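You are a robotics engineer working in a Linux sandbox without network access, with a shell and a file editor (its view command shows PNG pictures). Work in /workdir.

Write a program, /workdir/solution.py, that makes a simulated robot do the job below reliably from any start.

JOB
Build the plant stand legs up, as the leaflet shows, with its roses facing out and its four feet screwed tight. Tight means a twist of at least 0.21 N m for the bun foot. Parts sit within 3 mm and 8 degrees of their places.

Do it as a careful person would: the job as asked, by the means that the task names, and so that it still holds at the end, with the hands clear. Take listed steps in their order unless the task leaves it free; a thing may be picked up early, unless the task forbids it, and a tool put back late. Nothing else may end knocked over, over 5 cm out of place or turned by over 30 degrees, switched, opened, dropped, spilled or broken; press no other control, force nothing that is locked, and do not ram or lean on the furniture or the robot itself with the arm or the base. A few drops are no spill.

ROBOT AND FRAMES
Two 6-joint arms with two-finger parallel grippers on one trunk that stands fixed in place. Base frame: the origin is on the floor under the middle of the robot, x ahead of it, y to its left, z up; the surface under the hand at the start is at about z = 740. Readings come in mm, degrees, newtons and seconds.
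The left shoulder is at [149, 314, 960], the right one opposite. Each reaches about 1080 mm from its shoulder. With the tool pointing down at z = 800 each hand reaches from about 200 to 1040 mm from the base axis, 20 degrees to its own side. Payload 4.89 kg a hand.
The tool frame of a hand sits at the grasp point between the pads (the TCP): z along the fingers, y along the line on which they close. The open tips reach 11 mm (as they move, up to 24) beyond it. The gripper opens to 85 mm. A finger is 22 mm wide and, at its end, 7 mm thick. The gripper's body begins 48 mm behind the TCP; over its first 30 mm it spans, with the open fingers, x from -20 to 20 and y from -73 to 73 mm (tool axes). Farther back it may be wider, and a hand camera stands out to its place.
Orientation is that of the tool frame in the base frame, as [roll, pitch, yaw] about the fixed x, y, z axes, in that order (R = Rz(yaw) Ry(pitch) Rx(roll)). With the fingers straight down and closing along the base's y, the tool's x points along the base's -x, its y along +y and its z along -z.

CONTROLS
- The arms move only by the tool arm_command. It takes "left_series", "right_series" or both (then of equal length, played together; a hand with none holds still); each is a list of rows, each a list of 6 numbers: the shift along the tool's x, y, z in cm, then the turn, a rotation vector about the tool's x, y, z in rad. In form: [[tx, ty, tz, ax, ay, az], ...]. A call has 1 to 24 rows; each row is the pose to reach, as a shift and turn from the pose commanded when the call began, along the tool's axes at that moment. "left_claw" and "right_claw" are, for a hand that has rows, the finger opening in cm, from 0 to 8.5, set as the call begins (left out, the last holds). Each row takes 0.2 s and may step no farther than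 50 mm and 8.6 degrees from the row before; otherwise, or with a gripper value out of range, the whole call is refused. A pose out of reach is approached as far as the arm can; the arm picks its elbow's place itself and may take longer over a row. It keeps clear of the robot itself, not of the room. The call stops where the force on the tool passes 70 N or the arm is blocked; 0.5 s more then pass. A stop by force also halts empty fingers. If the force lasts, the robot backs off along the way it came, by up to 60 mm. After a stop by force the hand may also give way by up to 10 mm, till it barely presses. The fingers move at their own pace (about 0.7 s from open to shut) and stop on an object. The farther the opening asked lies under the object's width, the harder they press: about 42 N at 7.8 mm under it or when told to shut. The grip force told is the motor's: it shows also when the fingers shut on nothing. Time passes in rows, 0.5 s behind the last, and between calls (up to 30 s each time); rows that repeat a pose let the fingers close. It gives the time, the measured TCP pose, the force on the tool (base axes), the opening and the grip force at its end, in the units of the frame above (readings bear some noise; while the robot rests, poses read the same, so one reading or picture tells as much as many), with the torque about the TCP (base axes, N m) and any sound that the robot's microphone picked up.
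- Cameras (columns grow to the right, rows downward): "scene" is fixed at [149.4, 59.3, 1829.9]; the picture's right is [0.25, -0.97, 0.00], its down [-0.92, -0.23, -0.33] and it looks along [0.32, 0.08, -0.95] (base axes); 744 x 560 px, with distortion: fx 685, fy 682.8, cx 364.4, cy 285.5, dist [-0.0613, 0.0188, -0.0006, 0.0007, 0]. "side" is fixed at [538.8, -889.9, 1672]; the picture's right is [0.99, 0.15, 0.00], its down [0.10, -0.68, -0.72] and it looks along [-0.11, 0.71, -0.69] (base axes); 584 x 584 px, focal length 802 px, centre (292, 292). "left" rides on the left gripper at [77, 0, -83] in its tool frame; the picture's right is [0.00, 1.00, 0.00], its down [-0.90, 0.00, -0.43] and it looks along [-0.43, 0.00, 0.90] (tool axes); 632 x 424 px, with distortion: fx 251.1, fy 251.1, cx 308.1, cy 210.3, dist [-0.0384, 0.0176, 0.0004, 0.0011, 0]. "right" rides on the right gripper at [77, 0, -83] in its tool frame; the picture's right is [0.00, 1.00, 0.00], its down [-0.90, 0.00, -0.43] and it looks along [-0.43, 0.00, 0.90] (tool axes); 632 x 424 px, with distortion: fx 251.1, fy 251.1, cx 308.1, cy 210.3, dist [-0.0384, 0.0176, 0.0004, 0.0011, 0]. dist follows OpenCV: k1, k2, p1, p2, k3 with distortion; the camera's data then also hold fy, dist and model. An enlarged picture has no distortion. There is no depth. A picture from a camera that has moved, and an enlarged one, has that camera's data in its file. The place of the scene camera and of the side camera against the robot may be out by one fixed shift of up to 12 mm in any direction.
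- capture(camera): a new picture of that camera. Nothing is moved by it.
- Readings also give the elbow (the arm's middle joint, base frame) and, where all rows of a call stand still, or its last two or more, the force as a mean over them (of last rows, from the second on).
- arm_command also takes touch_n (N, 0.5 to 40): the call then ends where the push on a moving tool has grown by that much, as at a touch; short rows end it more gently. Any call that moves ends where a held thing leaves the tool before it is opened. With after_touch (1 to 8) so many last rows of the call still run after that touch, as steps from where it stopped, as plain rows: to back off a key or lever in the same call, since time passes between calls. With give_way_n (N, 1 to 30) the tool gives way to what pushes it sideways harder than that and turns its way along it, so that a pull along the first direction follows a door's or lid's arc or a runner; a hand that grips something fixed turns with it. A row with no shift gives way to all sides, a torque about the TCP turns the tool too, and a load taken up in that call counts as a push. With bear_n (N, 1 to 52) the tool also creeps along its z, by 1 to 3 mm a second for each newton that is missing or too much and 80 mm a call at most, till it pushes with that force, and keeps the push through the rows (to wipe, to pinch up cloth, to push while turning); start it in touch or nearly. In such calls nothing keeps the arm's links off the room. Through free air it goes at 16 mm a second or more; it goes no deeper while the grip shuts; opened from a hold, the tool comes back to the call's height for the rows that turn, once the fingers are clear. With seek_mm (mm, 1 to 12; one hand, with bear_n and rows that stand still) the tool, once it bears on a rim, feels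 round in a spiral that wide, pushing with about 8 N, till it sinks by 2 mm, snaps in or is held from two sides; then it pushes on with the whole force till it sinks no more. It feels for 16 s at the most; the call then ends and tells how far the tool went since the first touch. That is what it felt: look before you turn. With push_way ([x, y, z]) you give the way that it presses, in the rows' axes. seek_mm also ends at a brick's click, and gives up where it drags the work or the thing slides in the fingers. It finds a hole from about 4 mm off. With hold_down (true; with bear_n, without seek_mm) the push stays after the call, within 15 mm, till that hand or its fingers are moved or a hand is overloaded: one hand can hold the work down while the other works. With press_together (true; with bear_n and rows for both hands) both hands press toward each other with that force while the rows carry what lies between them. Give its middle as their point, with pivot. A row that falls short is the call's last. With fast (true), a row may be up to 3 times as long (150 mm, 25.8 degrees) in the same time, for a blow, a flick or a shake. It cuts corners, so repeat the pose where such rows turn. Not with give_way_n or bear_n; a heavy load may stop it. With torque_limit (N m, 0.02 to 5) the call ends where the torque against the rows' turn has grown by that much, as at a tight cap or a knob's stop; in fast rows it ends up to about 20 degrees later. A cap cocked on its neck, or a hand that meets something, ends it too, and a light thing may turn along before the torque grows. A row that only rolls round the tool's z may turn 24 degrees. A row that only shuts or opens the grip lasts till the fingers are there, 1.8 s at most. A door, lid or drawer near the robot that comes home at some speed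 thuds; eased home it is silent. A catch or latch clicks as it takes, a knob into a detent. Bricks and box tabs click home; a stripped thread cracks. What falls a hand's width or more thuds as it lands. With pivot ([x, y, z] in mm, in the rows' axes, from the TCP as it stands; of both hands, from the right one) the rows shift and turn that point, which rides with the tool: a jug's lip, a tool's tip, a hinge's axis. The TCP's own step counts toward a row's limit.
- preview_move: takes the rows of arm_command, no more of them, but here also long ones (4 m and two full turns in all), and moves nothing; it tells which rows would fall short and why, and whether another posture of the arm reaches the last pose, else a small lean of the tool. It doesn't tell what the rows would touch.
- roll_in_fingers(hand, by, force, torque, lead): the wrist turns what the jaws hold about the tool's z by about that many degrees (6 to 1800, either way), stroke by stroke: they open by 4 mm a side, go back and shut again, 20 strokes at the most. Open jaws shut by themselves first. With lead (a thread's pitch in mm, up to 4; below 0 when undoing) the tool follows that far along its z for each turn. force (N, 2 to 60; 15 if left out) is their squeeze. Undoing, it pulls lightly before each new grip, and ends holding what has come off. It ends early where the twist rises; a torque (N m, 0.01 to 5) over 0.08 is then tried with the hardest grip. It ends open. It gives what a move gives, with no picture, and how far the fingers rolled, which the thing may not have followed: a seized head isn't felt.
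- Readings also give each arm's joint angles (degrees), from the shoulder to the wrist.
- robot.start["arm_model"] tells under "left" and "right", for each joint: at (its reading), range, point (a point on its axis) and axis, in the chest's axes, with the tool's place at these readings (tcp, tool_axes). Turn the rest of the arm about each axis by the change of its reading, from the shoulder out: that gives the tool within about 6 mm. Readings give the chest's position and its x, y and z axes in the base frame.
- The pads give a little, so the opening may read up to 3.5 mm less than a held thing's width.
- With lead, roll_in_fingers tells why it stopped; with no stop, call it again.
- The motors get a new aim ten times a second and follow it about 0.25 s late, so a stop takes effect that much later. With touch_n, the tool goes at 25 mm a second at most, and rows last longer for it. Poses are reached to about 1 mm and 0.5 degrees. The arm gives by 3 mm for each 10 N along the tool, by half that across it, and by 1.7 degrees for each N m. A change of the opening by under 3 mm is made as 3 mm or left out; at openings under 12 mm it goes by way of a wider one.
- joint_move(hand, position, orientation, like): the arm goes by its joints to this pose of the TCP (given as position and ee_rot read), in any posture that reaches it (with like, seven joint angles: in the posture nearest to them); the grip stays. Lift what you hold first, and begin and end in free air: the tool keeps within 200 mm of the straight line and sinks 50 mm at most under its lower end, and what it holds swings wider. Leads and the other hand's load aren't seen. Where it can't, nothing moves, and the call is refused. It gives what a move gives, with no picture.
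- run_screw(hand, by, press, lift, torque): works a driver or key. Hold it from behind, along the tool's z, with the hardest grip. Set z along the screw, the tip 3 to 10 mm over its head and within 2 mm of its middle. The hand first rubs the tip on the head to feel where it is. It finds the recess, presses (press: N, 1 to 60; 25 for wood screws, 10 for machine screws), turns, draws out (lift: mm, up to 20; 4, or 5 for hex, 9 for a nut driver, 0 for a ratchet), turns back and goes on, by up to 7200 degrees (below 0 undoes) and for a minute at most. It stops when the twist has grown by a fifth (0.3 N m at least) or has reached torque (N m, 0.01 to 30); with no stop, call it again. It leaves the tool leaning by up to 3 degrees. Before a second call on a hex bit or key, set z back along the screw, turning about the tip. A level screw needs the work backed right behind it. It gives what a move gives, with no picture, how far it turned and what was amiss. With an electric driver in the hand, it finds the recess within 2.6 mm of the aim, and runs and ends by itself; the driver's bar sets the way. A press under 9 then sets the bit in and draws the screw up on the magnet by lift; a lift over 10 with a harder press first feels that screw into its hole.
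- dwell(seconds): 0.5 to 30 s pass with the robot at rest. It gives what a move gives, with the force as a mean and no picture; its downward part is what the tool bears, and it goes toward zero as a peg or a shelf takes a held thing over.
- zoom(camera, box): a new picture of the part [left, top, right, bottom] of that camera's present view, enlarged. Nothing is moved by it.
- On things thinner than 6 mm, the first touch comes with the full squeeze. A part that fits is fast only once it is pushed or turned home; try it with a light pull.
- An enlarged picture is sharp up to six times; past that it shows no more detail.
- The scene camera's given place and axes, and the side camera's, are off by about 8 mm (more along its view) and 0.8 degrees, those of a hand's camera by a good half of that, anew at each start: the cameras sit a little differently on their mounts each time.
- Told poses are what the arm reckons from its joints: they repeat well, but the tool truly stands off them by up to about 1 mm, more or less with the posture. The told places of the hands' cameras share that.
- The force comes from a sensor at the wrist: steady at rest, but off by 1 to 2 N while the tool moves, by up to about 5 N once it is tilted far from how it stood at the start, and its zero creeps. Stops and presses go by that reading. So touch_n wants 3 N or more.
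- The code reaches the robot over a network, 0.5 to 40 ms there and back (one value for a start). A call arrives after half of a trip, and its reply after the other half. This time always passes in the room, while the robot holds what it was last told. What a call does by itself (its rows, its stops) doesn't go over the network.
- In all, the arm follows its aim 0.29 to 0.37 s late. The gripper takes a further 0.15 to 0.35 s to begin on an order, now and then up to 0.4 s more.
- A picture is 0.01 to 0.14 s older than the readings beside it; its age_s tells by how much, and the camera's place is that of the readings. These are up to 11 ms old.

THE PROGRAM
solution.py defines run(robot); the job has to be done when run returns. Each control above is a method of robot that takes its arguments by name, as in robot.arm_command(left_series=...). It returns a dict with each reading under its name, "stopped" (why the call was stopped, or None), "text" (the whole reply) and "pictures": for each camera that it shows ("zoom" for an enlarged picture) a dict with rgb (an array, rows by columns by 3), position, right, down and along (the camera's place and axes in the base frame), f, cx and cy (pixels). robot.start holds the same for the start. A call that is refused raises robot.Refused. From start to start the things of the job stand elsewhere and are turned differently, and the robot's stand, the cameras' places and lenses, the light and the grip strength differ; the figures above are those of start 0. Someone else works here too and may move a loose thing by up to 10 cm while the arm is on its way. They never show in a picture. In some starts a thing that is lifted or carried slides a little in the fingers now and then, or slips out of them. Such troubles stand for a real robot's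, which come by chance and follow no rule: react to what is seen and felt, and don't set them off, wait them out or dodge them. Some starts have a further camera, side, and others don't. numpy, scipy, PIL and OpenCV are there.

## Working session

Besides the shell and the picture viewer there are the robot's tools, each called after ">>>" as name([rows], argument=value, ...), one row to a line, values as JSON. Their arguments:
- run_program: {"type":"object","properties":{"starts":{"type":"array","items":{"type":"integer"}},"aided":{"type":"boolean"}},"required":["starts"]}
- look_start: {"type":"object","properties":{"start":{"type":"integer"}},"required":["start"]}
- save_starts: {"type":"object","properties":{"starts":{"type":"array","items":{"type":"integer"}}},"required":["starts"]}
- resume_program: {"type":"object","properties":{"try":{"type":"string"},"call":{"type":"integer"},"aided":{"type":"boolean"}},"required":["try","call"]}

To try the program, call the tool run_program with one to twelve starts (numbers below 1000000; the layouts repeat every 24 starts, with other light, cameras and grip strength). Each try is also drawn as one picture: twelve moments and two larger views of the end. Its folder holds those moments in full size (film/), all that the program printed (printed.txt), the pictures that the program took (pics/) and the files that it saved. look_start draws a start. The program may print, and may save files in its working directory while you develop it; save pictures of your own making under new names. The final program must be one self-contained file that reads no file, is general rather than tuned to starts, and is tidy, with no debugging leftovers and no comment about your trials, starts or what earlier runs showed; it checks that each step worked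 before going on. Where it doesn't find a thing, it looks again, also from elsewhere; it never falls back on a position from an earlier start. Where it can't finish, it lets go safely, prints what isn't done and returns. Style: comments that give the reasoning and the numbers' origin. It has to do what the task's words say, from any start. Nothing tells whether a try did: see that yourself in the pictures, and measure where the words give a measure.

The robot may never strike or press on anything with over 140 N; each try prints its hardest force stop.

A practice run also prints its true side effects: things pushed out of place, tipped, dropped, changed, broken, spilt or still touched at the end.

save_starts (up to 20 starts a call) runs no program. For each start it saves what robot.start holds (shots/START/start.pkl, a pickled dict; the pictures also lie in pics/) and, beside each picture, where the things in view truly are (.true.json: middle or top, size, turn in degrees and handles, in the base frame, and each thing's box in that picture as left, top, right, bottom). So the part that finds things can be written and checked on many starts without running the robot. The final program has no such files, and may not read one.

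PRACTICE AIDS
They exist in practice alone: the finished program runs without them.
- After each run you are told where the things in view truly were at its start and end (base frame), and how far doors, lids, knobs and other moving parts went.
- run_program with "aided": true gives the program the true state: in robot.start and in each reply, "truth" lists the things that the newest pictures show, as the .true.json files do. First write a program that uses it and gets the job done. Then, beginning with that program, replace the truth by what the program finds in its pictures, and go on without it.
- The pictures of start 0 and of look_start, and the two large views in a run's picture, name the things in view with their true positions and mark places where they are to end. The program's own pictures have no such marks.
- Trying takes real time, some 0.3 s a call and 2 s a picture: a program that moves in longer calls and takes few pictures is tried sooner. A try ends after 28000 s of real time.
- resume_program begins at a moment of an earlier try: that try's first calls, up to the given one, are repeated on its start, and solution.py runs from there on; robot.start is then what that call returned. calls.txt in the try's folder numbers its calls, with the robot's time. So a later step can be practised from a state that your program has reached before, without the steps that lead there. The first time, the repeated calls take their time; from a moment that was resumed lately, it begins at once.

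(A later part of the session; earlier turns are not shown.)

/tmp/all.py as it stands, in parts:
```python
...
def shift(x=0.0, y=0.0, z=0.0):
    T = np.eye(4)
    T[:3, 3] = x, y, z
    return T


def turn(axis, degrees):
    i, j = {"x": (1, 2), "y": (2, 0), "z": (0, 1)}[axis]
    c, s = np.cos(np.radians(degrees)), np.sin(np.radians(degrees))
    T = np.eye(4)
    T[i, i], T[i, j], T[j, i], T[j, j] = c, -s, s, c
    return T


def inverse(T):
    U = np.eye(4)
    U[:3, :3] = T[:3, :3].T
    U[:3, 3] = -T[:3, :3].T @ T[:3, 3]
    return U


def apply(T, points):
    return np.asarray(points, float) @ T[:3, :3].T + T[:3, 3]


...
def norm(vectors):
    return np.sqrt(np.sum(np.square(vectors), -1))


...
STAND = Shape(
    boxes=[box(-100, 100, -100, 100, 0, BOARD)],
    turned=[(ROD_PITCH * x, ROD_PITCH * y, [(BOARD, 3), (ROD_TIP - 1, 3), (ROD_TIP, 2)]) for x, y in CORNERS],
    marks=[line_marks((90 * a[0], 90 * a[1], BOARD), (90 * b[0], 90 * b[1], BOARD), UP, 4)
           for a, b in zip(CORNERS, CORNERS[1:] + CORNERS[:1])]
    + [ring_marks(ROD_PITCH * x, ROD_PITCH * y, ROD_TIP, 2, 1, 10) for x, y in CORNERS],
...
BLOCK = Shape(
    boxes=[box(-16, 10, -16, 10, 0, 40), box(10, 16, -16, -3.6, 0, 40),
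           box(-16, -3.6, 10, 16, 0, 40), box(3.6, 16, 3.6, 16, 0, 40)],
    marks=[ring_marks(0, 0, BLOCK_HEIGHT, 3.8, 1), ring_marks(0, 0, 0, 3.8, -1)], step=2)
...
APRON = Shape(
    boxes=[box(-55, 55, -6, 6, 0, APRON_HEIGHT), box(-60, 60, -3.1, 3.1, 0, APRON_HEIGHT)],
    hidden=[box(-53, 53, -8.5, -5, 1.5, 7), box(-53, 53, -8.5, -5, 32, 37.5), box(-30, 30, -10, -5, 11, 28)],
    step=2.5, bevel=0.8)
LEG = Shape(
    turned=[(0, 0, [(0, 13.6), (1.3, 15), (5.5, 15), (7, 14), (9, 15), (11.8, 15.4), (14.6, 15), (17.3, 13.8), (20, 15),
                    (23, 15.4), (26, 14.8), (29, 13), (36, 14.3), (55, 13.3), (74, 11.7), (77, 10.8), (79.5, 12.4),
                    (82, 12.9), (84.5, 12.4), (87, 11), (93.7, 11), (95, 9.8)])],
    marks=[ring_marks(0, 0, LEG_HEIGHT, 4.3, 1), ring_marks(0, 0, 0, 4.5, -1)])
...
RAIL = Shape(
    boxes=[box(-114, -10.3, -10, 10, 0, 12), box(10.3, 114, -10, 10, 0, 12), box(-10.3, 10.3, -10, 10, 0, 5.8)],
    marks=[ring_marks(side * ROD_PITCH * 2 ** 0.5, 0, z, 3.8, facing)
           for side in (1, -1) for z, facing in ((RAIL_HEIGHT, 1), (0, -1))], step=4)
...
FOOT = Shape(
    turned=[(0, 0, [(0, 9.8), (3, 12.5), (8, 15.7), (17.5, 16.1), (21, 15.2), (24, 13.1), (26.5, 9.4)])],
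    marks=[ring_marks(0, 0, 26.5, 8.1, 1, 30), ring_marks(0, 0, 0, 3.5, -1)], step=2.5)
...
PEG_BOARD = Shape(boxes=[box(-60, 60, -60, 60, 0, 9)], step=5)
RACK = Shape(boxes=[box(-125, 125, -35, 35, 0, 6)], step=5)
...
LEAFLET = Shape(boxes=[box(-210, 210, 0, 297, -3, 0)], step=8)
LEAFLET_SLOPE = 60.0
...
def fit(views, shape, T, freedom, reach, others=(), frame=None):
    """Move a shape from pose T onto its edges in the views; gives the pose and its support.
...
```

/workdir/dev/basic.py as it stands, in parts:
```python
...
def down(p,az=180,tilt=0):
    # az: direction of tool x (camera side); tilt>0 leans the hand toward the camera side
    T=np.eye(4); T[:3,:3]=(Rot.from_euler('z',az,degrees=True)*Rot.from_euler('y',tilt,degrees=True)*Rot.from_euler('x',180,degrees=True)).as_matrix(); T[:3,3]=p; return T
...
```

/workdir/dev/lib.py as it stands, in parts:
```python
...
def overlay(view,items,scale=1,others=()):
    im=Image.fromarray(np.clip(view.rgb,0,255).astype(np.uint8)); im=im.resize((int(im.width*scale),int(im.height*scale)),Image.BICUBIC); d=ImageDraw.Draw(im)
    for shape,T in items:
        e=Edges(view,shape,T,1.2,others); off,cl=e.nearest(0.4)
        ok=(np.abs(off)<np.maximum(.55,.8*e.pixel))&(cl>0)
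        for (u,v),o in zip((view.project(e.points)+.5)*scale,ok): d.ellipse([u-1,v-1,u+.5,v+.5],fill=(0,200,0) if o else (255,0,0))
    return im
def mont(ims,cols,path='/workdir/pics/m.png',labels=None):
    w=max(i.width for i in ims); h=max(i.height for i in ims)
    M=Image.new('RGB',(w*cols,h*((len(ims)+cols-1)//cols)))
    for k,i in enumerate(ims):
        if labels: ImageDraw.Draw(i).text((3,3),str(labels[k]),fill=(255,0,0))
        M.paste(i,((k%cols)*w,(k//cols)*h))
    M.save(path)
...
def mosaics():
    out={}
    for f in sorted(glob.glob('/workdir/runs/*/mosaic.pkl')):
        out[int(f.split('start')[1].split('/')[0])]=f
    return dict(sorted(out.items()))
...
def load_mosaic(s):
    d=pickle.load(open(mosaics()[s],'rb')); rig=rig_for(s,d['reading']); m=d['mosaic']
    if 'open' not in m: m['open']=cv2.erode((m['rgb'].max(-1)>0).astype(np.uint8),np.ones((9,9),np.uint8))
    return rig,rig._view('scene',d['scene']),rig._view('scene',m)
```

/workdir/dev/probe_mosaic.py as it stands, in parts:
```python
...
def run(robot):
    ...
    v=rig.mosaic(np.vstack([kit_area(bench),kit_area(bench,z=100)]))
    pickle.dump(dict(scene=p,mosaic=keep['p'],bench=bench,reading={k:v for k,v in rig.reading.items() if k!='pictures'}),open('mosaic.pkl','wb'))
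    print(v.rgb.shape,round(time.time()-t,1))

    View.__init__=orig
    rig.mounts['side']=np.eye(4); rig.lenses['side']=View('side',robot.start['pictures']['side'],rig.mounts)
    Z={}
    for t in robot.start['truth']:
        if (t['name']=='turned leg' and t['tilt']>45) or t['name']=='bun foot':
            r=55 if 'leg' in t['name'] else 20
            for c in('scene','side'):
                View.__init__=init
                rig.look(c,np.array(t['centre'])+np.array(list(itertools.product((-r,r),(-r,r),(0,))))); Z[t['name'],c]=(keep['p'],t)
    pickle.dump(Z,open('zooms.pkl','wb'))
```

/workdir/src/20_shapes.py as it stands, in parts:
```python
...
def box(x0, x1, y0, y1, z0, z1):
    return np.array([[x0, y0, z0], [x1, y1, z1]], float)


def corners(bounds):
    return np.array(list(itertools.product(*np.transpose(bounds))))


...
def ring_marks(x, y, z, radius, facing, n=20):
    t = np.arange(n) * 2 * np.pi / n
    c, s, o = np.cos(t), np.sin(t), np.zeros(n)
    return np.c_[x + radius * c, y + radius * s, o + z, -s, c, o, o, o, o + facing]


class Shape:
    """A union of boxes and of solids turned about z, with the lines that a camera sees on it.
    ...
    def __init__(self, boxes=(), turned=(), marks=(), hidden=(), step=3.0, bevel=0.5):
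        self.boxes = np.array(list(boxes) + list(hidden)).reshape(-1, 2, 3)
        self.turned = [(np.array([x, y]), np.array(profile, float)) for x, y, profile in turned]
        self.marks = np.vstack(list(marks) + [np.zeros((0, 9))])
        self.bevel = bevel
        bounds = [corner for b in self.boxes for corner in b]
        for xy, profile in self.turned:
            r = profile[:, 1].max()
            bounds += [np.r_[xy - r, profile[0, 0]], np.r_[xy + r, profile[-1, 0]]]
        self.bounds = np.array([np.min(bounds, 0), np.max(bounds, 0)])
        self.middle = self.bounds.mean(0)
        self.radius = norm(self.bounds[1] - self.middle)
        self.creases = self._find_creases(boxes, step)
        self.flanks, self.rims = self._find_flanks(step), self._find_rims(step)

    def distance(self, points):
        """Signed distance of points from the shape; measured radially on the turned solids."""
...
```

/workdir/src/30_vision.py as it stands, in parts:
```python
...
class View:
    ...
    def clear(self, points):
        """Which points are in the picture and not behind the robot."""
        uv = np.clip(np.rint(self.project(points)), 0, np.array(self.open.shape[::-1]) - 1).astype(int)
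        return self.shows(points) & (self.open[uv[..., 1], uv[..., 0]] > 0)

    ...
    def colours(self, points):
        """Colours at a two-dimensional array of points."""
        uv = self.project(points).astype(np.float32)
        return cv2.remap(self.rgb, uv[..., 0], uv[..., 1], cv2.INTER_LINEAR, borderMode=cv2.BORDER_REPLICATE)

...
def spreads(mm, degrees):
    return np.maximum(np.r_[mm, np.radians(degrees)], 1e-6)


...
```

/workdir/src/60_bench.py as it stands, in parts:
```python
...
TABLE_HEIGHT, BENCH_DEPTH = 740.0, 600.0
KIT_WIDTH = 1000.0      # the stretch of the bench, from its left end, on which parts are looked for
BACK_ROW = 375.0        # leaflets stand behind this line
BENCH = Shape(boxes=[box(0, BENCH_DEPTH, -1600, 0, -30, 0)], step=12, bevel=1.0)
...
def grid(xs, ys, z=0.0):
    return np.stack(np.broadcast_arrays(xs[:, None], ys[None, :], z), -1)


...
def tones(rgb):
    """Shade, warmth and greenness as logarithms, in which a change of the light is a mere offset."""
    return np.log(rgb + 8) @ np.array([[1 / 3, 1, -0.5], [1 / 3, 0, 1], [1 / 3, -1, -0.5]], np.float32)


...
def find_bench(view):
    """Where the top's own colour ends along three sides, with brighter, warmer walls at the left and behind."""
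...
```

```bash
cd /workdir && python3 - <<'E'
p='/workdir/src/20_shapes.py'; s=open(p).read()
s=s.replace('''        bounds = [corner for b in self.boxes for corner in b]
        for xy, profile in self.turned:
            r = profile[:, 1].max()
            bounds += [np.r_[xy - r, profile[0, 0]], np.r_[xy + r, profile[-1, 0]]]
        self.bounds = np.array([np.min(bounds, 0), np.max(bounds, 0)])
''','''        # Points whose convex hulls make up the shape.
        self.pieces = [corners(b) for b in self.boxes]
        self.pieces += [np.vstack([ring_marks(*xy, z, r, 1, 12)[:, :3] for z, r in profile]) for xy, profile in self.turned]
        self.hull = np.vstack(self.pieces)
        self.bounds = np.array([self.hull.min(0), self.hull.max(0)])
''')
open(p,'w').write(s)
E
cat > src/65_survey.py <<'E'


# ---------------------------------------------------------------- finding things in a picture

class Kind:
    """A kind of thing: its shape and paint, how many there are, and the ways in which it can rest.

    A rest is (tilts, period): turns that give about the same outline, and after how many degrees
    about the vertical that outline repeats (0 for a round one). The first rest is the usual one.
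    """

    def __init__(self, name, shape, paint, count, rests):
        self.name, self.shape, self.paint, self.count = name, shape, paint, count
        self.rests = [([self.resting(T) for T in tilts], period) for tilts, period in rests]

    def resting(self, tilt):
        """The pose, tilted so, that puts the middle over the origin and the lowest point at its height."""
        x, y, _ = apply(tilt, self.shape.middle * [0, 0, 1])
        return shift(-x, -y, -apply(tilt, self.shape.hull)[:, 2].min()) @ tilt


class Thing:
    def __init__(self, kind, pose, support=1.0):
        self.kind, self.shape, self.pose, self.support = kind, kind.shape, pose, support
        # False while it is open which side an apron's rose or a rail's notch is on.
        self.sure = True

    @property
    def middle(self):
        return apply(self.pose, self.shape.middle)

    def solid(self, margin):
        return self.shape, self.pose, margin


def spun(tilts, *angles):
    return [turn("z", a) @ T for T in tilts for a in angles]


LEVEL, FLIPPED = np.eye(4), turn("x", 180)
TOP = Kind("top", STAND, "top", 1, [([LEVEL], 90)])
PEGS = Kind("peg board", PEG_BOARD, "wood", 1, [([LEVEL], 90)])
RACKS = Kind("rack", RACK, "wood", 1, [([LEVEL], 180)])
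SHEET = Kind("leaflet", LEAFLET, "white", 1, [([turn("z", -90) @ turn("x", LEAFLET_SLOPE)], 360)])
BLOCKS = Kind("corner block", BLOCK, "white", 4,
              [(spun([LEVEL], 0, 90, 180, 270), 90), (spun([turn("x", 90), turn("x", -90)], 0, 180), 180)])
APRONS = Kind("apron", APRON, "white", 4, [([LEVEL], 180), ([turn("x", -90), turn("x", 90)], 180)])
# A leg lies on its beads, its narrow end 3 degrees down.
LEGS = Kind("leg", LEG, "white", 4, [([LEVEL], 0), (spun([turn("y", 92.5)], 0, 180), 180), ([FLIPPED], 0)])
RAILS = Kind("cross rail", RAIL, "green", 2, [([LEVEL], 180), (spun([turn("x", 90)], 0, 180), 180)])
FEET = Kind("bun foot", FOOT, "white", 4, [([LEVEL], 0), ([FLIPPED], 0), ([turn("y", 90)], 360)])
PARTS = (BLOCKS, APRONS, LEGS, RAILS, FEET)


def ramp(values, low, high):
    return np.clip((values - low) / (high - low), 0, 1)


class TopView:
    """A picture laid out flat on the bench and sorted by paint: +1 is that paint, -1 is not, 0 is not known."""

    CELL = 1.5

    def __init__(self, view, bench):
        self.view, self.bench = view, bench
        self.origin = np.array([-30.0, -KIT_WIDTH])
        cells = grid(np.arange(-30, BENCH_DEPTH + 30, self.CELL), np.arange(-KIT_WIDTH, 30, self.CELL))
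        points = apply(bench, cells)
        self.seen = view.clear(points) & (BENCH.distance(cells - [0, 0, 15]) < -3)
        tone = tones(view.colours(points))
        shade, warmth, green = np.moveaxis(tone - self._top_tone(tone), -1, 0)
        # Measured against the bench: white paint is about 0.15 warmer, the top's pine 0.5, the holders' wood 0.9.
        wood, painted = ramp(warmth, 0.32, 0.45), ramp(green, 0.07, 0.13)
        bright = ramp(shade + 1.5 * np.clip(warmth, 0, 0.2), 0.15, 0.45)
        paints = {"white": bright * (1 - wood) * (1 - painted), "green": painted * (1 - wood),
                  "wood": ramp(warmth, 0.6, 0.72), "top": bright * (1 - painted) * ramp(-warmth, -0.85, -0.7)}
        self.paints = {name: np.float32((2 * share - 1) * self.seen) for name, share in paints.items()}
        self.paints["wood"][paints["white"] > 0.5] = 0
        self.bare = self.seen & (np.maximum.reduce([bright, wood * ramp(shade, -0.6, -0.4), painted]) < 0.5)

    def _top_tone(self, tone):
        """The tone that the bare bench has round each cell."""
        if not self.seen.any():
            return tone
        usual = np.median(tone[self.seen & (tone[..., 0] <= np.percentile(tone[self.seen][:, 0], 30))], 0)
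        local = usual
        for darker, brighter in ((-1, 0.45), (-0.35, 0.2), (-0.35, 0.2)):
            off = tone - local
            bare = self.seen & (norm(off[..., 1:]) < 0.07) & (off[..., 0] > darker) & (off[..., 0] < brighter)
            sums = cv2.blur(cv2.blur(np.float32(np.dstack([tone, bare]) * bare[..., None]), (45, 45)), (45, 45))
            local = (sums[..., :3] + 0.01 * usual) / (sums[..., 3:] + 0.01)
        return local

    def cell(self, points):
        """Row and column at which points show."""
        eye, points = apply(inverse(self.bench), self.view.eye), apply(inverse(self.bench), points)
        flat = eye[:2] + (points[..., :2] - eye[:2]) * eye[2] / np.maximum(eye[2] - points[..., 2:], 20)
        return (flat - self.origin) / self.CELL

    def frame(self, cell):
        """A frame on the bench at a row and column."""
        return self.bench @ shift(*(self.origin + self.CELL * np.array(cell)))

    def draw(self, mask, shape, T, corner=(0, 0)):
        for piece in shape.pieces:
            outline = np.rint(16 * (self.cell(apply(T, piece)) - corner)[:, ::-1]).astype(np.int32)
            cv2.fillConvexPoly(mask, cv2.convexHull(outline), 1, shift=4)
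        return mask

    def blank(self, thing, rim=1):
        """What a known thing covers says nothing about others."""
        mask = self.draw(np.zeros(self.seen.shape, np.uint8), thing.shape, thing.pose)
        mask = cv2.dilate(mask, np.ones((2 * rim + 1,) * 2, np.uint8)) > 0
        for name, paint in self.paints.items():
            # White parts stand on the wooden holders.
            if thing.kind.paint != "wood" or name == "wood":
                paint[mask] = 0
        return mask

    def patches(self, paint, least):
        """Bounds (rows, columns) of the patches of a paint that cover at least that area."""
        mask = cv2.morphologyEx(np.uint8(self.paints[paint] > 0.2), cv2.MORPH_OPEN, np.ones((3, 3), np.uint8))
        stats = cv2.connectedComponentsWithStats(cv2.dilate(mask, np.ones((3, 3), np.uint8)))[2][1:]
        return [np.array([[y, x], [y + h, x + w]]) for x, y, w, h, area in stats if area * self.CELL ** 2 >= least]

    def match(self, kind, tilt, yaws, bounds):
        """The pose at which a thing's outline best covers its paint within bounds, and a merit up to 1."""
        middle, best = bounds.mean(0), (-1.0, None)
        for yaw in yaws:
            T = self.frame(middle) @ turn("z", yaw) @ tilt
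            cells = self.cell(apply(T, kind.shape.hull))
            corner = np.floor(cells.min(0)) - 3
            inside = self.draw(np.zeros(np.int32(cells.max(0) - corner) + 5, np.uint8), kind.shape, T, corner)
            rim = cv2.dilate(inside, np.ones((5, 5), np.uint8)) - inside
            # The outline may slide till its middle is at the bounds' edge; a rim of other colours counts for it.
            size = np.array(inside.shape)
            low, high = bounds[0] - size // 2, bounds[1] + size // 2 + 1
            window = cv2.getRectSubPix(self.paints[kind.paint], tuple((high - low)[::-1].tolist()),
                                       tuple(((low + high - 1) / 2)[::-1].tolist()))
            template = np.float32(0.7 * inside / inside.sum() - 0.3 * rim / rim.sum())
            _, merit, _, at = cv2.minMaxLoc(cv2.matchTemplate(window, template, cv2.TM_CCORR))
            if merit > best[0]:
                best = merit, self.frame(middle + low + at[::-1] - corner) @ turn("z", yaw)
        return best


def yaws_for(kind, period):
    """Yaws so close that the ends of the thing are never more than 3 mm off."""
    return np.linspace(0, period, int(np.radians(period) * kind.shape.radius / 6) + 1, endpoint=False)


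def lying_freedom(mm, degrees):
    """A thing on a level surface can shift along it and turn about the vertical."""
    return spreads([mm, mm, 0.2], [0.1, 0.1, degrees])


def find_things(top, kinds, known, wanted, tumbled=False):
    """Explain the picture's patches, the likeliest first; adds to `known` and gives what it found.

    `wanted` maps each kind to how many are missing. With `tumbled`, rests other than the usual count too.
    """
    found, tried, proposals = [], [], {}
    while True:
        offers = []
        for kind in (k for k in kinds if wanted[k] > sum(t.kind is k for t in found)):
            size = np.sort(np.ptp(kind.shape.bounds, axis=0))
            for bounds in top.patches(kind.paint, 0.3 * size[0] * size[1]):
                if norm(np.ptp(bounds, axis=0)) * top.CELL < 0.45 * size[1 + (size[2] > 100)]:
                    continue
                for n, (tilts, period) in enumerate(kind.rests if tumbled else kind.rests[:1 + (kind is LEGS)]):
                    key = (kind, n, bounds.tobytes())
                    if key not in proposals:
                        proposals[key] = top.match(kind, tilts[0], yaws_for(kind, period), bounds)
                    if proposals[key][0] > 0.3 and key not in tried:
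                        offers.append((proposals[key][0], key, tilts, proposals[key][1]))
        if not offers:
            return found
        _, key, tilts, frame = max(offers, key=lambda offer: offer[0])
        # Several kinds may cover the same spot about equally well; their edges decide.
        rivals = [o for o in offers if norm(o[3][:2, 3] - frame[:2, 3]) < 40 and o[0] > proposals[key][0] - 0.15]
        tried += [o[1] for o in rivals]
        thing = max((confirm(top.view, key[0], frame, tilts, known) for _, key, tilts, frame in rivals), key=lambda t: t.support)
        if thing.support > 0.45 and not any(overlap(thing, other) for other in known):
            found.append(thing)
            known.append(thing)
            top.blank(thing)
            tried = [k for k in tried if k not in [o[1] for o in rivals] or k[0] is thing.kind]


def overlap(a, b):
    return b.shape.distance(apply(inverse(b.pose) @ a.pose, a.shape.middle + 0.5 * (a.shape.hull - a.shape.middle))).min() < -3.5


def confirm(view, kind, frame, tilts, known):
    """The best edge fit of a thing whose outline shows at this frame on the bench."""
    for base in known:
        if base.kind in (TOP, PEGS, RACKS) and kind in PARTS:
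            # On a board the thing is higher, and so nearer to the camera than it seemed.
            board = base.shape.boxes[0]
            ray = view.eye - frame[:3, 3]
            raised = shift(*ray * board[1, 2] / ray[2]) @ frame
            if np.all(np.abs(apply(inverse(base.pose), raised[:3, 3])[:2]) < board[1, :2]):
                frame = raised
                break
    others = [t.solid(0.5) for t in known if norm(t.middle - frame[:3, 3]) < t.shape.radius + 250]
    T, support = max((fit([view], kind.shape, frame @ tilt, lying_freedom(4, 6), 5, others) for tilt in tilts), key=lambda f: f[1])
    return Thing(kind, T, support)


def find_leaflet(top):
    """The sheet's lower edge: bench in front, white behind it, over the sheet's width."""
    strip = Kind("strip", Shape(hidden=[box(0, 12, -210, 210, 0, 0.1)]), "white", 1, [])
    bounds = np.int32((np.array([[BACK_ROW - 40, -800], [BACK_ROW + 90, -210]]) - top.origin) / top.CELL)
    _, frame = top.match(strip, LEVEL, np.arange(-10, 11), bounds)
    T = frame @ turn("z", -90) @ turn("x", LEAFLET_SLOPE)
    for reach in (14, 5):
        T, support = fit([top.view], LEAFLET, T, lying_freedom(10, 1.5), reach)
    return Thing(SHEET, T, support)
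E
cat > /tmp/t7.py <<'E'
import sys; sys.path.insert(0,'/workdir/dev')
from lib import *
ims=[]; S=[int(a) for a in sys.argv[1:]] or list(mosaics())
for s in S:
    rig,v,m=load_mosaic(s); b=find_bench(v); t=time.time()
    top=TopView(m,b); known=[find_leaflet(top)]; top.blank(known[0]); W={k:k.count for k in (TOP,PEGS,RACKS)+PARTS}
    find_things(top,[TOP],known,W); find_things(top,[PEGS,RACKS],known,W); t1=time.time()
    find_things(top,PARTS,known,W)
    print(s,'%.1f %.1f'%(t1-t,time.time()-t1),{k.name[-5:]:[round(x.support,2) for x in known if x.kind is k] for k in (SHEET,TOP,PEGS,RACKS)+PARTS})
    im=overlay(m,[(x.shape,x.pose) for x in known]); ims.append(im.resize((im.width*2//(2 if len(S)==1 else 4),im.height*2//(2 if len(S)==1 else 4)),Image.LANCZOS))
mont(ims[:4],2 if len(S)>1 else 1,labels=S)
E
python3 /tmp/t7.py
```

```text
0 0.8 2.0 {'aflet': [0.72], 'top': [0.47], 'board': [], 'rack': [], 'block': [0.91, 0.88, 1.0, 0.94], 'apron': [0.6, 0.7, 0.65, 0.83], 'leg': [0.73, 0.72, 0.7, 0.71], ' rail': [0.59, 0.86], ' foot': [0.96, 0.99, 0.94, 1.0]}
1 0.9 2.6 {'aflet': [0.89], 'top': [], 'board': [], 'rack': [], 'block': [0.91, 0.93, 0.96, 0.92], 'apron': [0.61, 0.69, 0.76], 'leg': [0.67, 0.72, 0.65, 0.53], ' rail': [0.58, 0.62], ' foot': [1.0, 1.0, 1.0, 1.0]}
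4 0.6 2.2 {'aflet': [0.65], 'top': [0.47], 'board': [], 'rack': [], 'block': [0.97, 0.91, 0.92, 0.94], 'apron': [0.76, 0.85, 0.71, 0.6], 'leg': [0.73, 0.59, 0.46], ' rail': [0.73, 0.73], ' foot': [0.5, 1.0, 0.96, 0.96]}
5 0.5 2.9 {'aflet': [0.73], 'top': [], 'board': [], 'rack': [], 'block': [0.89, 0.89, 0.9, 0.93], 'apron': [0.61, 0.65, 0.65, 0.45], 'leg': [0.49, 0.62, 0.51, 0.48], ' rail': [0.66, 0.63], ' foot': [1.0, 0.98, 1.0, 1.0]}
6 0.7 1.9 {'aflet': [0.76], 'top': [], 'board': [], 'rack': [], 'block': [0.79, 0.88, 0.78, 0.92], 'apron': [0.75, 0.72, 0.76, 0.53], 'leg': [0.65, 0.68, 0.6, 0.55], ' rail': [0.82, 0.72], ' foot': [1.0, 0.95, 1.0, 0.93]}
8 0.5 2.2 {'aflet': [0.87], 'top': [0.6], 'board': [], 'rack': [], 'block': [0.99, 0.97, 0.8, 0.85], 'apron': [0.58, 0.64, 0.81, 0.76], 'leg': [0.62, 0.49, 0.51], ' rail': [0.81, 0.67], ' foot': [0.53, 1.0, 1.0, 0.99]}
10 0.7 2.0 {'aflet': [0.56], 'top': [0.85], 'board': [], 'rack': [], 'block': [0.9, 0.98, 0.91, 1.0], 'apron': [0.68, 0.69, 0.82], 'leg': [0.62, 0.65, 0.61, 0.63], ' rail': [0.96, 0.86], ' foot': [0.99, 1.0, 1.0, 1.0]}
17 0.7 2.2 {'aflet': [0.58], 'top': [0.81], 'board': [], 'rack': [], 'block': [0.98, 0.86, 0.95, 0.93], 'apron': [0.83, 0.76, 0.83, 0.66], 'leg': [0.73, 0.66, 0.67, 0.69], ' rail': [0.95, 1.0], ' foot': [0.96, 0.96, 0.95, 0.98]}
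19 0.8 2.5 {'aflet': [0.55], 'top': [0.72], 'board': [], 'rack': [], 'block': [0.95, 0.96, 0.87, 0.9], 'apron': [0.77, 0.72, 0.63, 0.9], 'leg': [0.55, 0.48, 0.5, 0.55], ' rail': [0.79, 0.88], ' foot': [1.0, 0.96, 0.95, 0.94]}
21 0.8 2.7 {'aflet': [0.62], 'top': [0.45], 'board': [], 'rack': [], 'block': [0.91, 0.98, 0.82, 0.87], 'apron': [0.85, 0.87, 0.85, 0.59], 'leg': [0.62, 0.63, 0.72, 0.49], ' rail': [0.81, 0.91], ' foot': [0.79, 0.88, 0.76, 0.92]}
23 0.8 1.9 {'aflet': [0.47], 'top': [0.72], 'board': [], 'rack': [], 'block': [1.0, 1.0, 0.85, 0.94], 'apron': [0.8, 0.79, 0.7, 0.73], 'leg': [0.59, 0.64, 0.82, 0.52], ' rail': [0.76, 0.82], ' foot': [0.93, 0.85, 1.0, 0.93]}
```

```bash
cd /workdir && ls -la . src dev runs && wc -l src/*.py dev/*.py
```

```text
.:
total 80
drwxr-xr-x  8 agent agent  4096 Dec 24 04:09 .
drwxr-xr-x 22 root  root   4096 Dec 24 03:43 ..
drwxr-xr-x  2 agent agent  4096 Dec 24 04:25 dev
drwxr-xr-x  2 agent agent  4096 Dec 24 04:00 pics
drwxr-xr-x 20 agent agent  4096 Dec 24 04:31 runs
drwxr-xr-x 26 agent agent  4096 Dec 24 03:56 shots
-rw-r--r--  1 agent agent 48504 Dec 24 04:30 solution.py
drwxr-xr-x  2 agent agent  4096 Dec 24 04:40 src
drwxr-xr-x  3 agent agent  4096 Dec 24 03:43 start0

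dev:
total 32
drwxr-xr-x 2 agent agent 4096 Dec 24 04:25 .
drwxr-xr-x 8 agent agent 4096 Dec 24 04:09 ..
-rw-r--r-- 1 agent agent 2623 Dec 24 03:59 basic.py
-rw-r--r-- 1 agent agent  264 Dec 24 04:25 build.py
-rw-r--r-- 1 agent agent 4768 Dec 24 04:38 lib.py
-rw-r--r-- 1 agent agent  537 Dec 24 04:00 mont.py
-rw-r--r-- 1 agent agent 1821 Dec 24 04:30 probe_mosaic.py

runs:
total 80
drwxr-xr-x 20 agent agent 4096 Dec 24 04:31 .
drwxr-xr-x  8 agent agent 4096 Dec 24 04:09 ..
drwxr-xr-x  3 agent agent 4096 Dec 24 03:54 002_start1
drwxr-xr-x  4 agent agent 4096 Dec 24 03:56 004_start1
drwxr-xr-x  4 agent agent 4096 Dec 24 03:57 005_start7
drwxr-xr-x  4 agent agent 4096 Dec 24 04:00 006_start14
drwxr-xr-x  4 agent agent 4096 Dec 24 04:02 007_start14
drwxr-xr-x  4 agent agent 4096 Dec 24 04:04 008_start14
drwxr-xr-x  4 agent agent 4096 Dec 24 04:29 009_start0
drwxr-xr-x  4 agent agent 4096 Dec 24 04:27 009_start1
drwxr-xr-x  4 agent agent 4096 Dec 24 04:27 009_start17
drwxr-xr-x  4 agent agent 4096 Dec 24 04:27 009_start5
drwxr-xr-x  4 agent agent 4096 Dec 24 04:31 010_start0
drwxr-xr-x  4 agent agent 4096 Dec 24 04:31 010_start10
drwxr-xr-x  4 agent agent 4096 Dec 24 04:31 010_start19
drwxr-xr-x  4 agent agent 4096 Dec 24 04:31 010_start21
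drwxr-xr-x  4 agent agent 4096 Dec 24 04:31 010_start23
drwxr-xr-x  4 agent agent 4096 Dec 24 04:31 010_start4
drwxr-xr-x  4 agent agent 4096 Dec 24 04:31 010_start6
drwxr-xr-x  4 agent agent 4096 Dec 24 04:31 010_start8

src:
total 84
drwxr-xr-x 2 agent agent  4096 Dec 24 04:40 .
drwxr-xr-x 8 agent agent  4096 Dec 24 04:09 ..
-rw-r--r-- 1 agent agent   467 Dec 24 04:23 00_head.py
-rw-r--r-- 1 agent agent  1673 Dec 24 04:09 10_geom.py
-rw-r--r-- 1 agent agent  7200 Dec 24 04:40 20_shapes.py
-rw-r--r-- 1 agent agent  2981 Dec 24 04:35 25_parts.py
-rw-r--r-- 1 agent agent 13022 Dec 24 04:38 30_vision.py
-rw-r--r-- 1 agent agent 11877 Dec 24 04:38 40_arm.py
-rw-r--r-- 1 agent agent  8024 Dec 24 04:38 50_rig.py
-rw-r--r-- 1 agent agent  5116 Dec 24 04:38 60_bench.py
-rw-r--r-- 1 agent agent 11543 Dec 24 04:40 65_survey.py
   13 src/00_head.py
   69 src/10_geom.py
  137 src/20_shapes.py
   55 src/25_parts.py
  250 src/30_vision.py
  218 src/40_arm.py
  155 src/50_rig.py
   86 src/60_bench.py
  218 src/65_survey.py
   42 dev/basic.py
    5 dev/build.py
   79 dev/lib.py
   11 dev/mont.py
   34 dev/probe_mosaic.py
 1372 total
```

```bash
cd /workdir && cat src/00_head.py src/10_geom.py src/20_shapes.py src/25_parts.py
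```

```text
"""Builds the plant stand legs up, in the leaflet's order.

The scene camera finds the bench and the loose parts; a hand camera then fits each part's edges
just before it is gripped, again in the fingers, and together with the stand just before it goes on.
Lengths are in mm, angles in degrees, forces in N. Poses are 4 x 4 matrices in the base frame.
"""
import functools
import itertools

import cv2
import numpy as np
from scipy.spatial.transform import Rotation


# ---------------------------------------------------------------- poses

def shift(x=0.0, y=0.0, z=0.0):
    T = np.eye(4)
    T[:3, 3] = x, y, z
    return T


def turn(axis, degrees):
    i, j = {"x": (1, 2), "y": (2, 0), "z": (0, 1)}[axis]
    c, s = np.cos(np.radians(degrees)), np.sin(np.radians(degrees))
    T = np.eye(4)
    T[i, i], T[i, j], T[j, i], T[j, j] = c, -s, s, c
    return T


def inverse(T):
    U = np.eye(4)
    U[:3, :3] = T[:3, :3].T
    U[:3, 3] = -T[:3, :3].T @ T[:3, 3]
    return U


def apply(T, points):
    return np.asarray(points, float) @ T[:3, :3].T + T[:3, 3]


def from_twist(twist):
    """Pose from a shift and a rotation vector in radians."""
    T = shift(*twist[:3])
    T[:3, :3] = Rotation.from_rotvec(twist[3:]).as_matrix()
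    return T


def to_twist(T):
    return np.r_[T[:3, 3], Rotation.from_matrix(T[:3, :3]).as_rotvec()]


def apart(A, B):
    """Distance and angle between two poses."""
    twist = to_twist(inverse(A) @ B)
    return norm(twist[:3]), np.degrees(norm(twist[3:]))


def blend(A, B, share):
    return A @ from_twist(share * to_twist(inverse(A) @ B))


def heading(vector):
    return np.degrees(np.arctan2(vector[1], vector[0]))


def wrap(degrees, period=360.0):
    return (degrees + period / 2) % period - period / 2


def norm(vectors):
    return np.sqrt(np.sum(np.square(vectors), -1))


def unit(vectors):
    return vectors / np.maximum(norm(vectors), 1e-9)[..., None]


def hand_pose(point, side, lean=0.0):
    """Fingers down at a point, the camera on the heading `side`, the hand leaning toward the camera."""
    return shift(*point) @ turn("z", side) @ turn("y", lean) @ turn("x", 180)


# ---------------------------------------------------------------- shapes

UP = np.array([0.0, 0.0, 1.0])


def box(x0, x1, y0, y1, z0, z1):
    return np.array([[x0, y0, z0], [x1, y1, z1]], float)


def corners(bounds):
    return np.array(list(itertools.product(*np.transpose(bounds))))


def line_marks(a, b, facing, step):
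    """Points, tangents and the surface's normal along a line drawn on a surface."""
    a, b = np.array(a, float), np.array(b, float)
    n = max(2, int(norm(b - a) / step))
    points = a + np.outer((np.arange(n) + 0.5) / n, b - a)
    return np.c_[points, np.tile(unit(b - a), (n, 1)), np.tile(facing, (n, 1))]


def ring_marks(x, y, z, radius, facing, n=20):
    t = np.arange(n) * 2 * np.pi / n
    c, s, o = np.cos(t), np.sin(t), np.zeros(n)
    return np.c_[x + radius * c, y + radius * s, o + z, -s, c, o, o, o, o + facing]


class Shape:
    """A union of boxes and of solids turned about z, with the lines that a camera sees on it.

    A turned solid is (x, y, profile), the profile a list of (z, radius) from the bottom up.
    `hidden` boxes block the view and the way, but their edges are too vague to be fitted.
    """

    def __init__(self, boxes=(), turned=(), marks=(), hidden=(), step=3.0, bevel=0.5):
        self.boxes = np.array(list(boxes) + list(hidden)).reshape(-1, 2, 3)
        self.turned = [(np.array([x, y]), np.array(profile, float)) for x, y, profile in turned]
        self.marks = np.vstack(list(marks) + [np.zeros((0, 9))])
        self.bevel = bevel
        # Points whose convex hulls make up the shape.
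        self.pieces = [corners(b) for b in self.boxes]
        self.pieces += [np.vstack([ring_marks(*xy, z, r, 1, 12)[:, :3] for z, r in profile]) for xy, profile in self.turned]
        self.hull = np.vstack(self.pieces)
        self.bounds = np.array([self.hull.min(0), self.hull.max(0)])
        self.middle = self.bounds.mean(0)
        self.radius = norm(self.bounds[1] - self.middle)
        self.creases = self._find_creases(boxes, step)
        self.flanks, self.rims = self._find_flanks(step), self._find_rims(step)

    def distance(self, points):
        """Signed distance of points from the shape; measured radially on the turned solids."""
        out = np.full(points.shape[:-1], 1e6)
        for low, high in self.boxes:
            d = np.maximum(low - points, points - high)
            out = np.minimum(out, norm(np.maximum(d, 0)) + np.minimum(d.max(-1), 0))
        for xy, profile in self.turned:
            z = points[..., 2]
            dr = norm(points[..., :2] - xy) - np.interp(z, *profile.T)
            dz = np.maximum(profile[0, 0] - z, z - profile[-1, 0])
            out = np.minimum(out, np.hypot(np.maximum(dr, 0), np.maximum(dz, 0)) + np.minimum(np.maximum(dr, dz), 0))
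        return out

    def skin(self, step):
        """Points spread over the surface."""
        points = []
        for low, high in self.boxes:
            ticks = [np.linspace(a, b, int(np.ceil((b - a) / step)) + 1) for a, b in zip(low, high)]
            points.append(np.stack(np.meshgrid(*ticks), -1).reshape(-1, 3))
        for xy, profile in self.turned:
            for z in np.linspace(profile[0, 0], profile[-1, 0], int(np.ptp(profile[:, 0]) / step) + 2):
                r = np.interp(z, *profile.T)
                points.append(ring_marks(*xy, z, r, 1, int(2 * np.pi * r / step) + 3)[:, :3])
        points = np.vstack(points)
        return points[self.distance(points) > -0.5]

    def _find_creases(self, boxes, step):
        """Points on the boxes' edges that are outer edges of the union: point, tangent, both normals."""
        rows = [np.zeros((0, 12))]
        for b, axis, i, j in itertools.product(boxes, range(3), (0, 1), (0, 1)):
            u, v = (axis + 1) % 3, (axis + 2) % 3
            ends = np.zeros((2, 3))
            ends[:, axis], ends[:, u], ends[:, v] = b[:, axis] + [0.7, -0.7], b[i, u], b[j, v]
            n1, n2 = np.eye(3)[u] * (2 * i - 1), np.eye(3)[v] * (2 * j - 1)
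            line = line_marks(*ends, n1, step)
            free = [self.distance(line[:, :3] + 0.2 * (s * n1 + t * n2)) > 0 for s, t in ((1, 1), (1, -1), (-1, 1))]
            rows.append(np.c_[line, np.tile(n2, (len(line), 1))][np.all(free, 0)])
        rows = np.vstack(rows)
        return rows[np.sort(np.unique(np.round(rows[:, :3] / (0.6 * step)), axis=0, return_index=True)[1])]

    def _find_flanks(self, step):
        """Points along the turned profiles: axis x and y, z, radius, and the normal's r and z parts."""
        rows = [np.zeros((0, 6))]
        for xy, profile in self.turned:
            for a, b in zip(profile[:-1], profile[1:]):
                n = max(1, int(norm(b - a) / step))
                dz, dr = unit(b - a)
                points = a + np.outer((np.arange(n) + 0.5) / n, b - a)
                rows.append(np.c_[np.tile(xy, (n, 1)), points, np.tile([dz, -dr], (n, 1))])
        return np.vstack(rows)

    def _find_rims(self, step):
        """Points round the outer corners of the turned profiles: point, tangent, both normals."""
        rows = [np.zeros((0, 12))]
        for xy, profile in self.turned:
            slopes = unit(np.diff(np.vstack([[profile[0, 0], 0], profile, [profile[-1, 0], 0]]), axis=0))
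            for (z, r), below, above in zip(profile, slopes, slopes[1:]):
                if below[1] > above[1]:
                    ring = ring_marks(*xy, z, r, 1, int(2 * np.pi * r / step) + 6)
                    radial = np.cross(ring[:, 3:6], UP)
                    rows.append(np.c_[ring[:, :6], *(dz * radial - dr * UP for dz, dr in (below, above))])
        return np.vstack(rows)

    def lines(self, eye):
        """Points and tangents of the creases, outlines and marks that face an eye (in the shape's frame)."""
        marks = self.marks[np.sum(unit(eye - self.marks[:, :3]) * self.marks[:, 6:], 1) > 0.15]
        p, tangent, n1, n2 = np.split(self.creases, 4, 1)
        ray = unit(eye - p)
        f1, f2 = np.sum(ray * n1, 1, keepdims=True), np.sum(ray * n2, 1, keepdims=True)
        # A rounded edge shows at its middle when both faces are seen, else where the ray grazes it.
        out = np.where(f1 * f2 > 0, unit(n1 + n2), unit(np.abs(f2) * n1 + np.abs(f1) * n2))
        seen = np.maximum(f1, f2)[:, 0] > 0.12
        found = [marks[:, :6], np.c_[p + self.bevel * (out - n1 - n2), tangent][seen]]
        # On a turned solid the outline runs where the surface turns away from the eye.
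        p, tangent, n1, n2 = np.split(self.rims, 4, 1)
        found.append(self.rims[np.sum((eye - p) * n1, 1) * np.sum((eye - p) * n2, 1) < 0, :6])
        xy, z, r, nr, nz = self.flanks[:, :2], *self.flanks[:, 2:].T
        offset = eye[:2] - xy
        cos = (nr * r - nz * (eye[2] - z)) / np.maximum(nr * norm(offset), 1e-9)
        for sign in (1, -1):
            t = np.arctan2(offset[:, 1], offset[:, 0]) + sign * np.arccos(np.clip(cos, -1, 1))
            radial = np.c_[np.cos(t), np.sin(t)]
            p = np.c_[xy + r[:, None] * radial, z]
            found.append(np.c_[p, unit(np.cross(np.c_[nr[:, None] * radial, nz], eye - p))][np.abs(cos) < 1])
        found = np.vstack(found)
        return found[:, :3], found[:, 3:]


# ---------------------------------------------------------------- the kit
# Sizes were measured in calibrated hand-camera pictures. Each frame has its origin in the middle of
# the underside, as the part stands in the finished piece.

ROD_PITCH = 72.0        # the rods stand this far from the top's middle, along both of its sides
BOARD, ROD_TIP = 16.0, 175.0
BLOCK_HEIGHT, APRON_HEIGHT, LEG_HEIGHT, RAIL_HEIGHT, FOOT_HEIGHT = 40.0, 39.0, 95.0, 12.0, 27.0
CORNERS = [(-1, -1), (1, -1), (1, 1), (-1, 1)]

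STAND = Shape(
    boxes=[box(-100, 100, -100, 100, 0, BOARD)],
    turned=[(ROD_PITCH * x, ROD_PITCH * y, [(BOARD, 3), (ROD_TIP - 1, 3), (ROD_TIP, 2)]) for x, y in CORNERS],
    marks=[line_marks((90 * a[0], 90 * a[1], BOARD), (90 * b[0], 90 * b[1], BOARD), UP, 4)
           for a, b in zip(CORNERS, CORNERS[1:] + CORNERS[:1])]
    + [ring_marks(ROD_PITCH * x, ROD_PITCH * y, ROD_TIP, 2, 1, 10) for x, y in CORNERS],
    step=7, bevel=1.5)

# The slots, 7.2 wide and 6 deep, open toward +x and +y.
BLOCK = Shape(
    boxes=[box(-16, 10, -16, 10, 0, 40), box(10, 16, -16, -3.6, 0, 40),
           box(-16, -3.6, 10, 16, 0, 40), box(3.6, 16, 3.6, 16, 0, 40)],
    marks=[ring_marks(0, 0, BLOCK_HEIGHT, 3.8, 1), ring_marks(0, 0, 0, 3.8, -1)], step=2)

# The rose and two rows of beads stand out on the side toward -y.
APRON = Shape(
    boxes=[box(-55, 55, -6, 6, 0, APRON_HEIGHT), box(-60, 60, -3.1, 3.1, 0, APRON_HEIGHT)],
    hidden=[box(-53, 53, -8.5, -5, 1.5, 7), box(-53, 53, -8.5, -5, 32, 37.5), box(-30, 30, -10, -5, 11, 28)],
    step=2.5, bevel=0.8)

LEG = Shape(
    turned=[(0, 0, [(0, 13.6), (1.3, 15), (5.5, 15), (7, 14), (9, 15), (11.8, 15.4), (14.6, 15), (17.3, 13.8), (20, 15),
                    (23, 15.4), (26, 14.8), (29, 13), (36, 14.3), (55, 13.3), (74, 11.7), (77, 10.8), (79.5, 12.4),
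                    (82, 12.9), (84.5, 12.4), (87, 11), (93.7, 11), (95, 9.8)])],
    marks=[ring_marks(0, 0, LEG_HEIGHT, 4.3, 1), ring_marks(0, 0, 0, 4.5, -1)])

# The notch, half as deep as the rail, is on top.
RAIL = Shape(
    boxes=[box(-114, -10.3, -10, 10, 0, 12), box(10.3, 114, -10, 10, 0, 12), box(-10.3, 10.3, -10, 10, 0, 5.8)],
    marks=[ring_marks(side * ROD_PITCH * 2 ** 0.5, 0, z, 3.8, facing)
           for side in (1, -1) for z, facing in ((RAIL_HEIGHT, 1), (0, -1))], step=4)

# The ring on top is the rim of the brown felt pad.
FOOT = Shape(
    turned=[(0, 0, [(0, 9.8), (3, 12.5), (8, 15.7), (17.5, 16.1), (21, 15.2), (24, 13.1), (26.5, 9.4)])],
    marks=[ring_marks(0, 0, 26.5, 8.1, 1, 30), ring_marks(0, 0, 0, 3.5, -1)], step=2.5)

# The two holders that the kit comes on: a board with pegs for legs, a rack with stops for aprons.
PEG_BOARD = Shape(boxes=[box(-60, 60, -60, 60, 0, 9)], step=5)
RACK = Shape(boxes=[box(-125, 125, -35, 35, 0, 6)], step=5)

# An A3 sheet; its frame has x along the lower edge and y up the sheet. It leans 30 degrees back.
LEAFLET = Shape(boxes=[box(-210, 210, 0, 297, -3, 0)], step=8)
LEAFLET_SLOPE = 60.0
```

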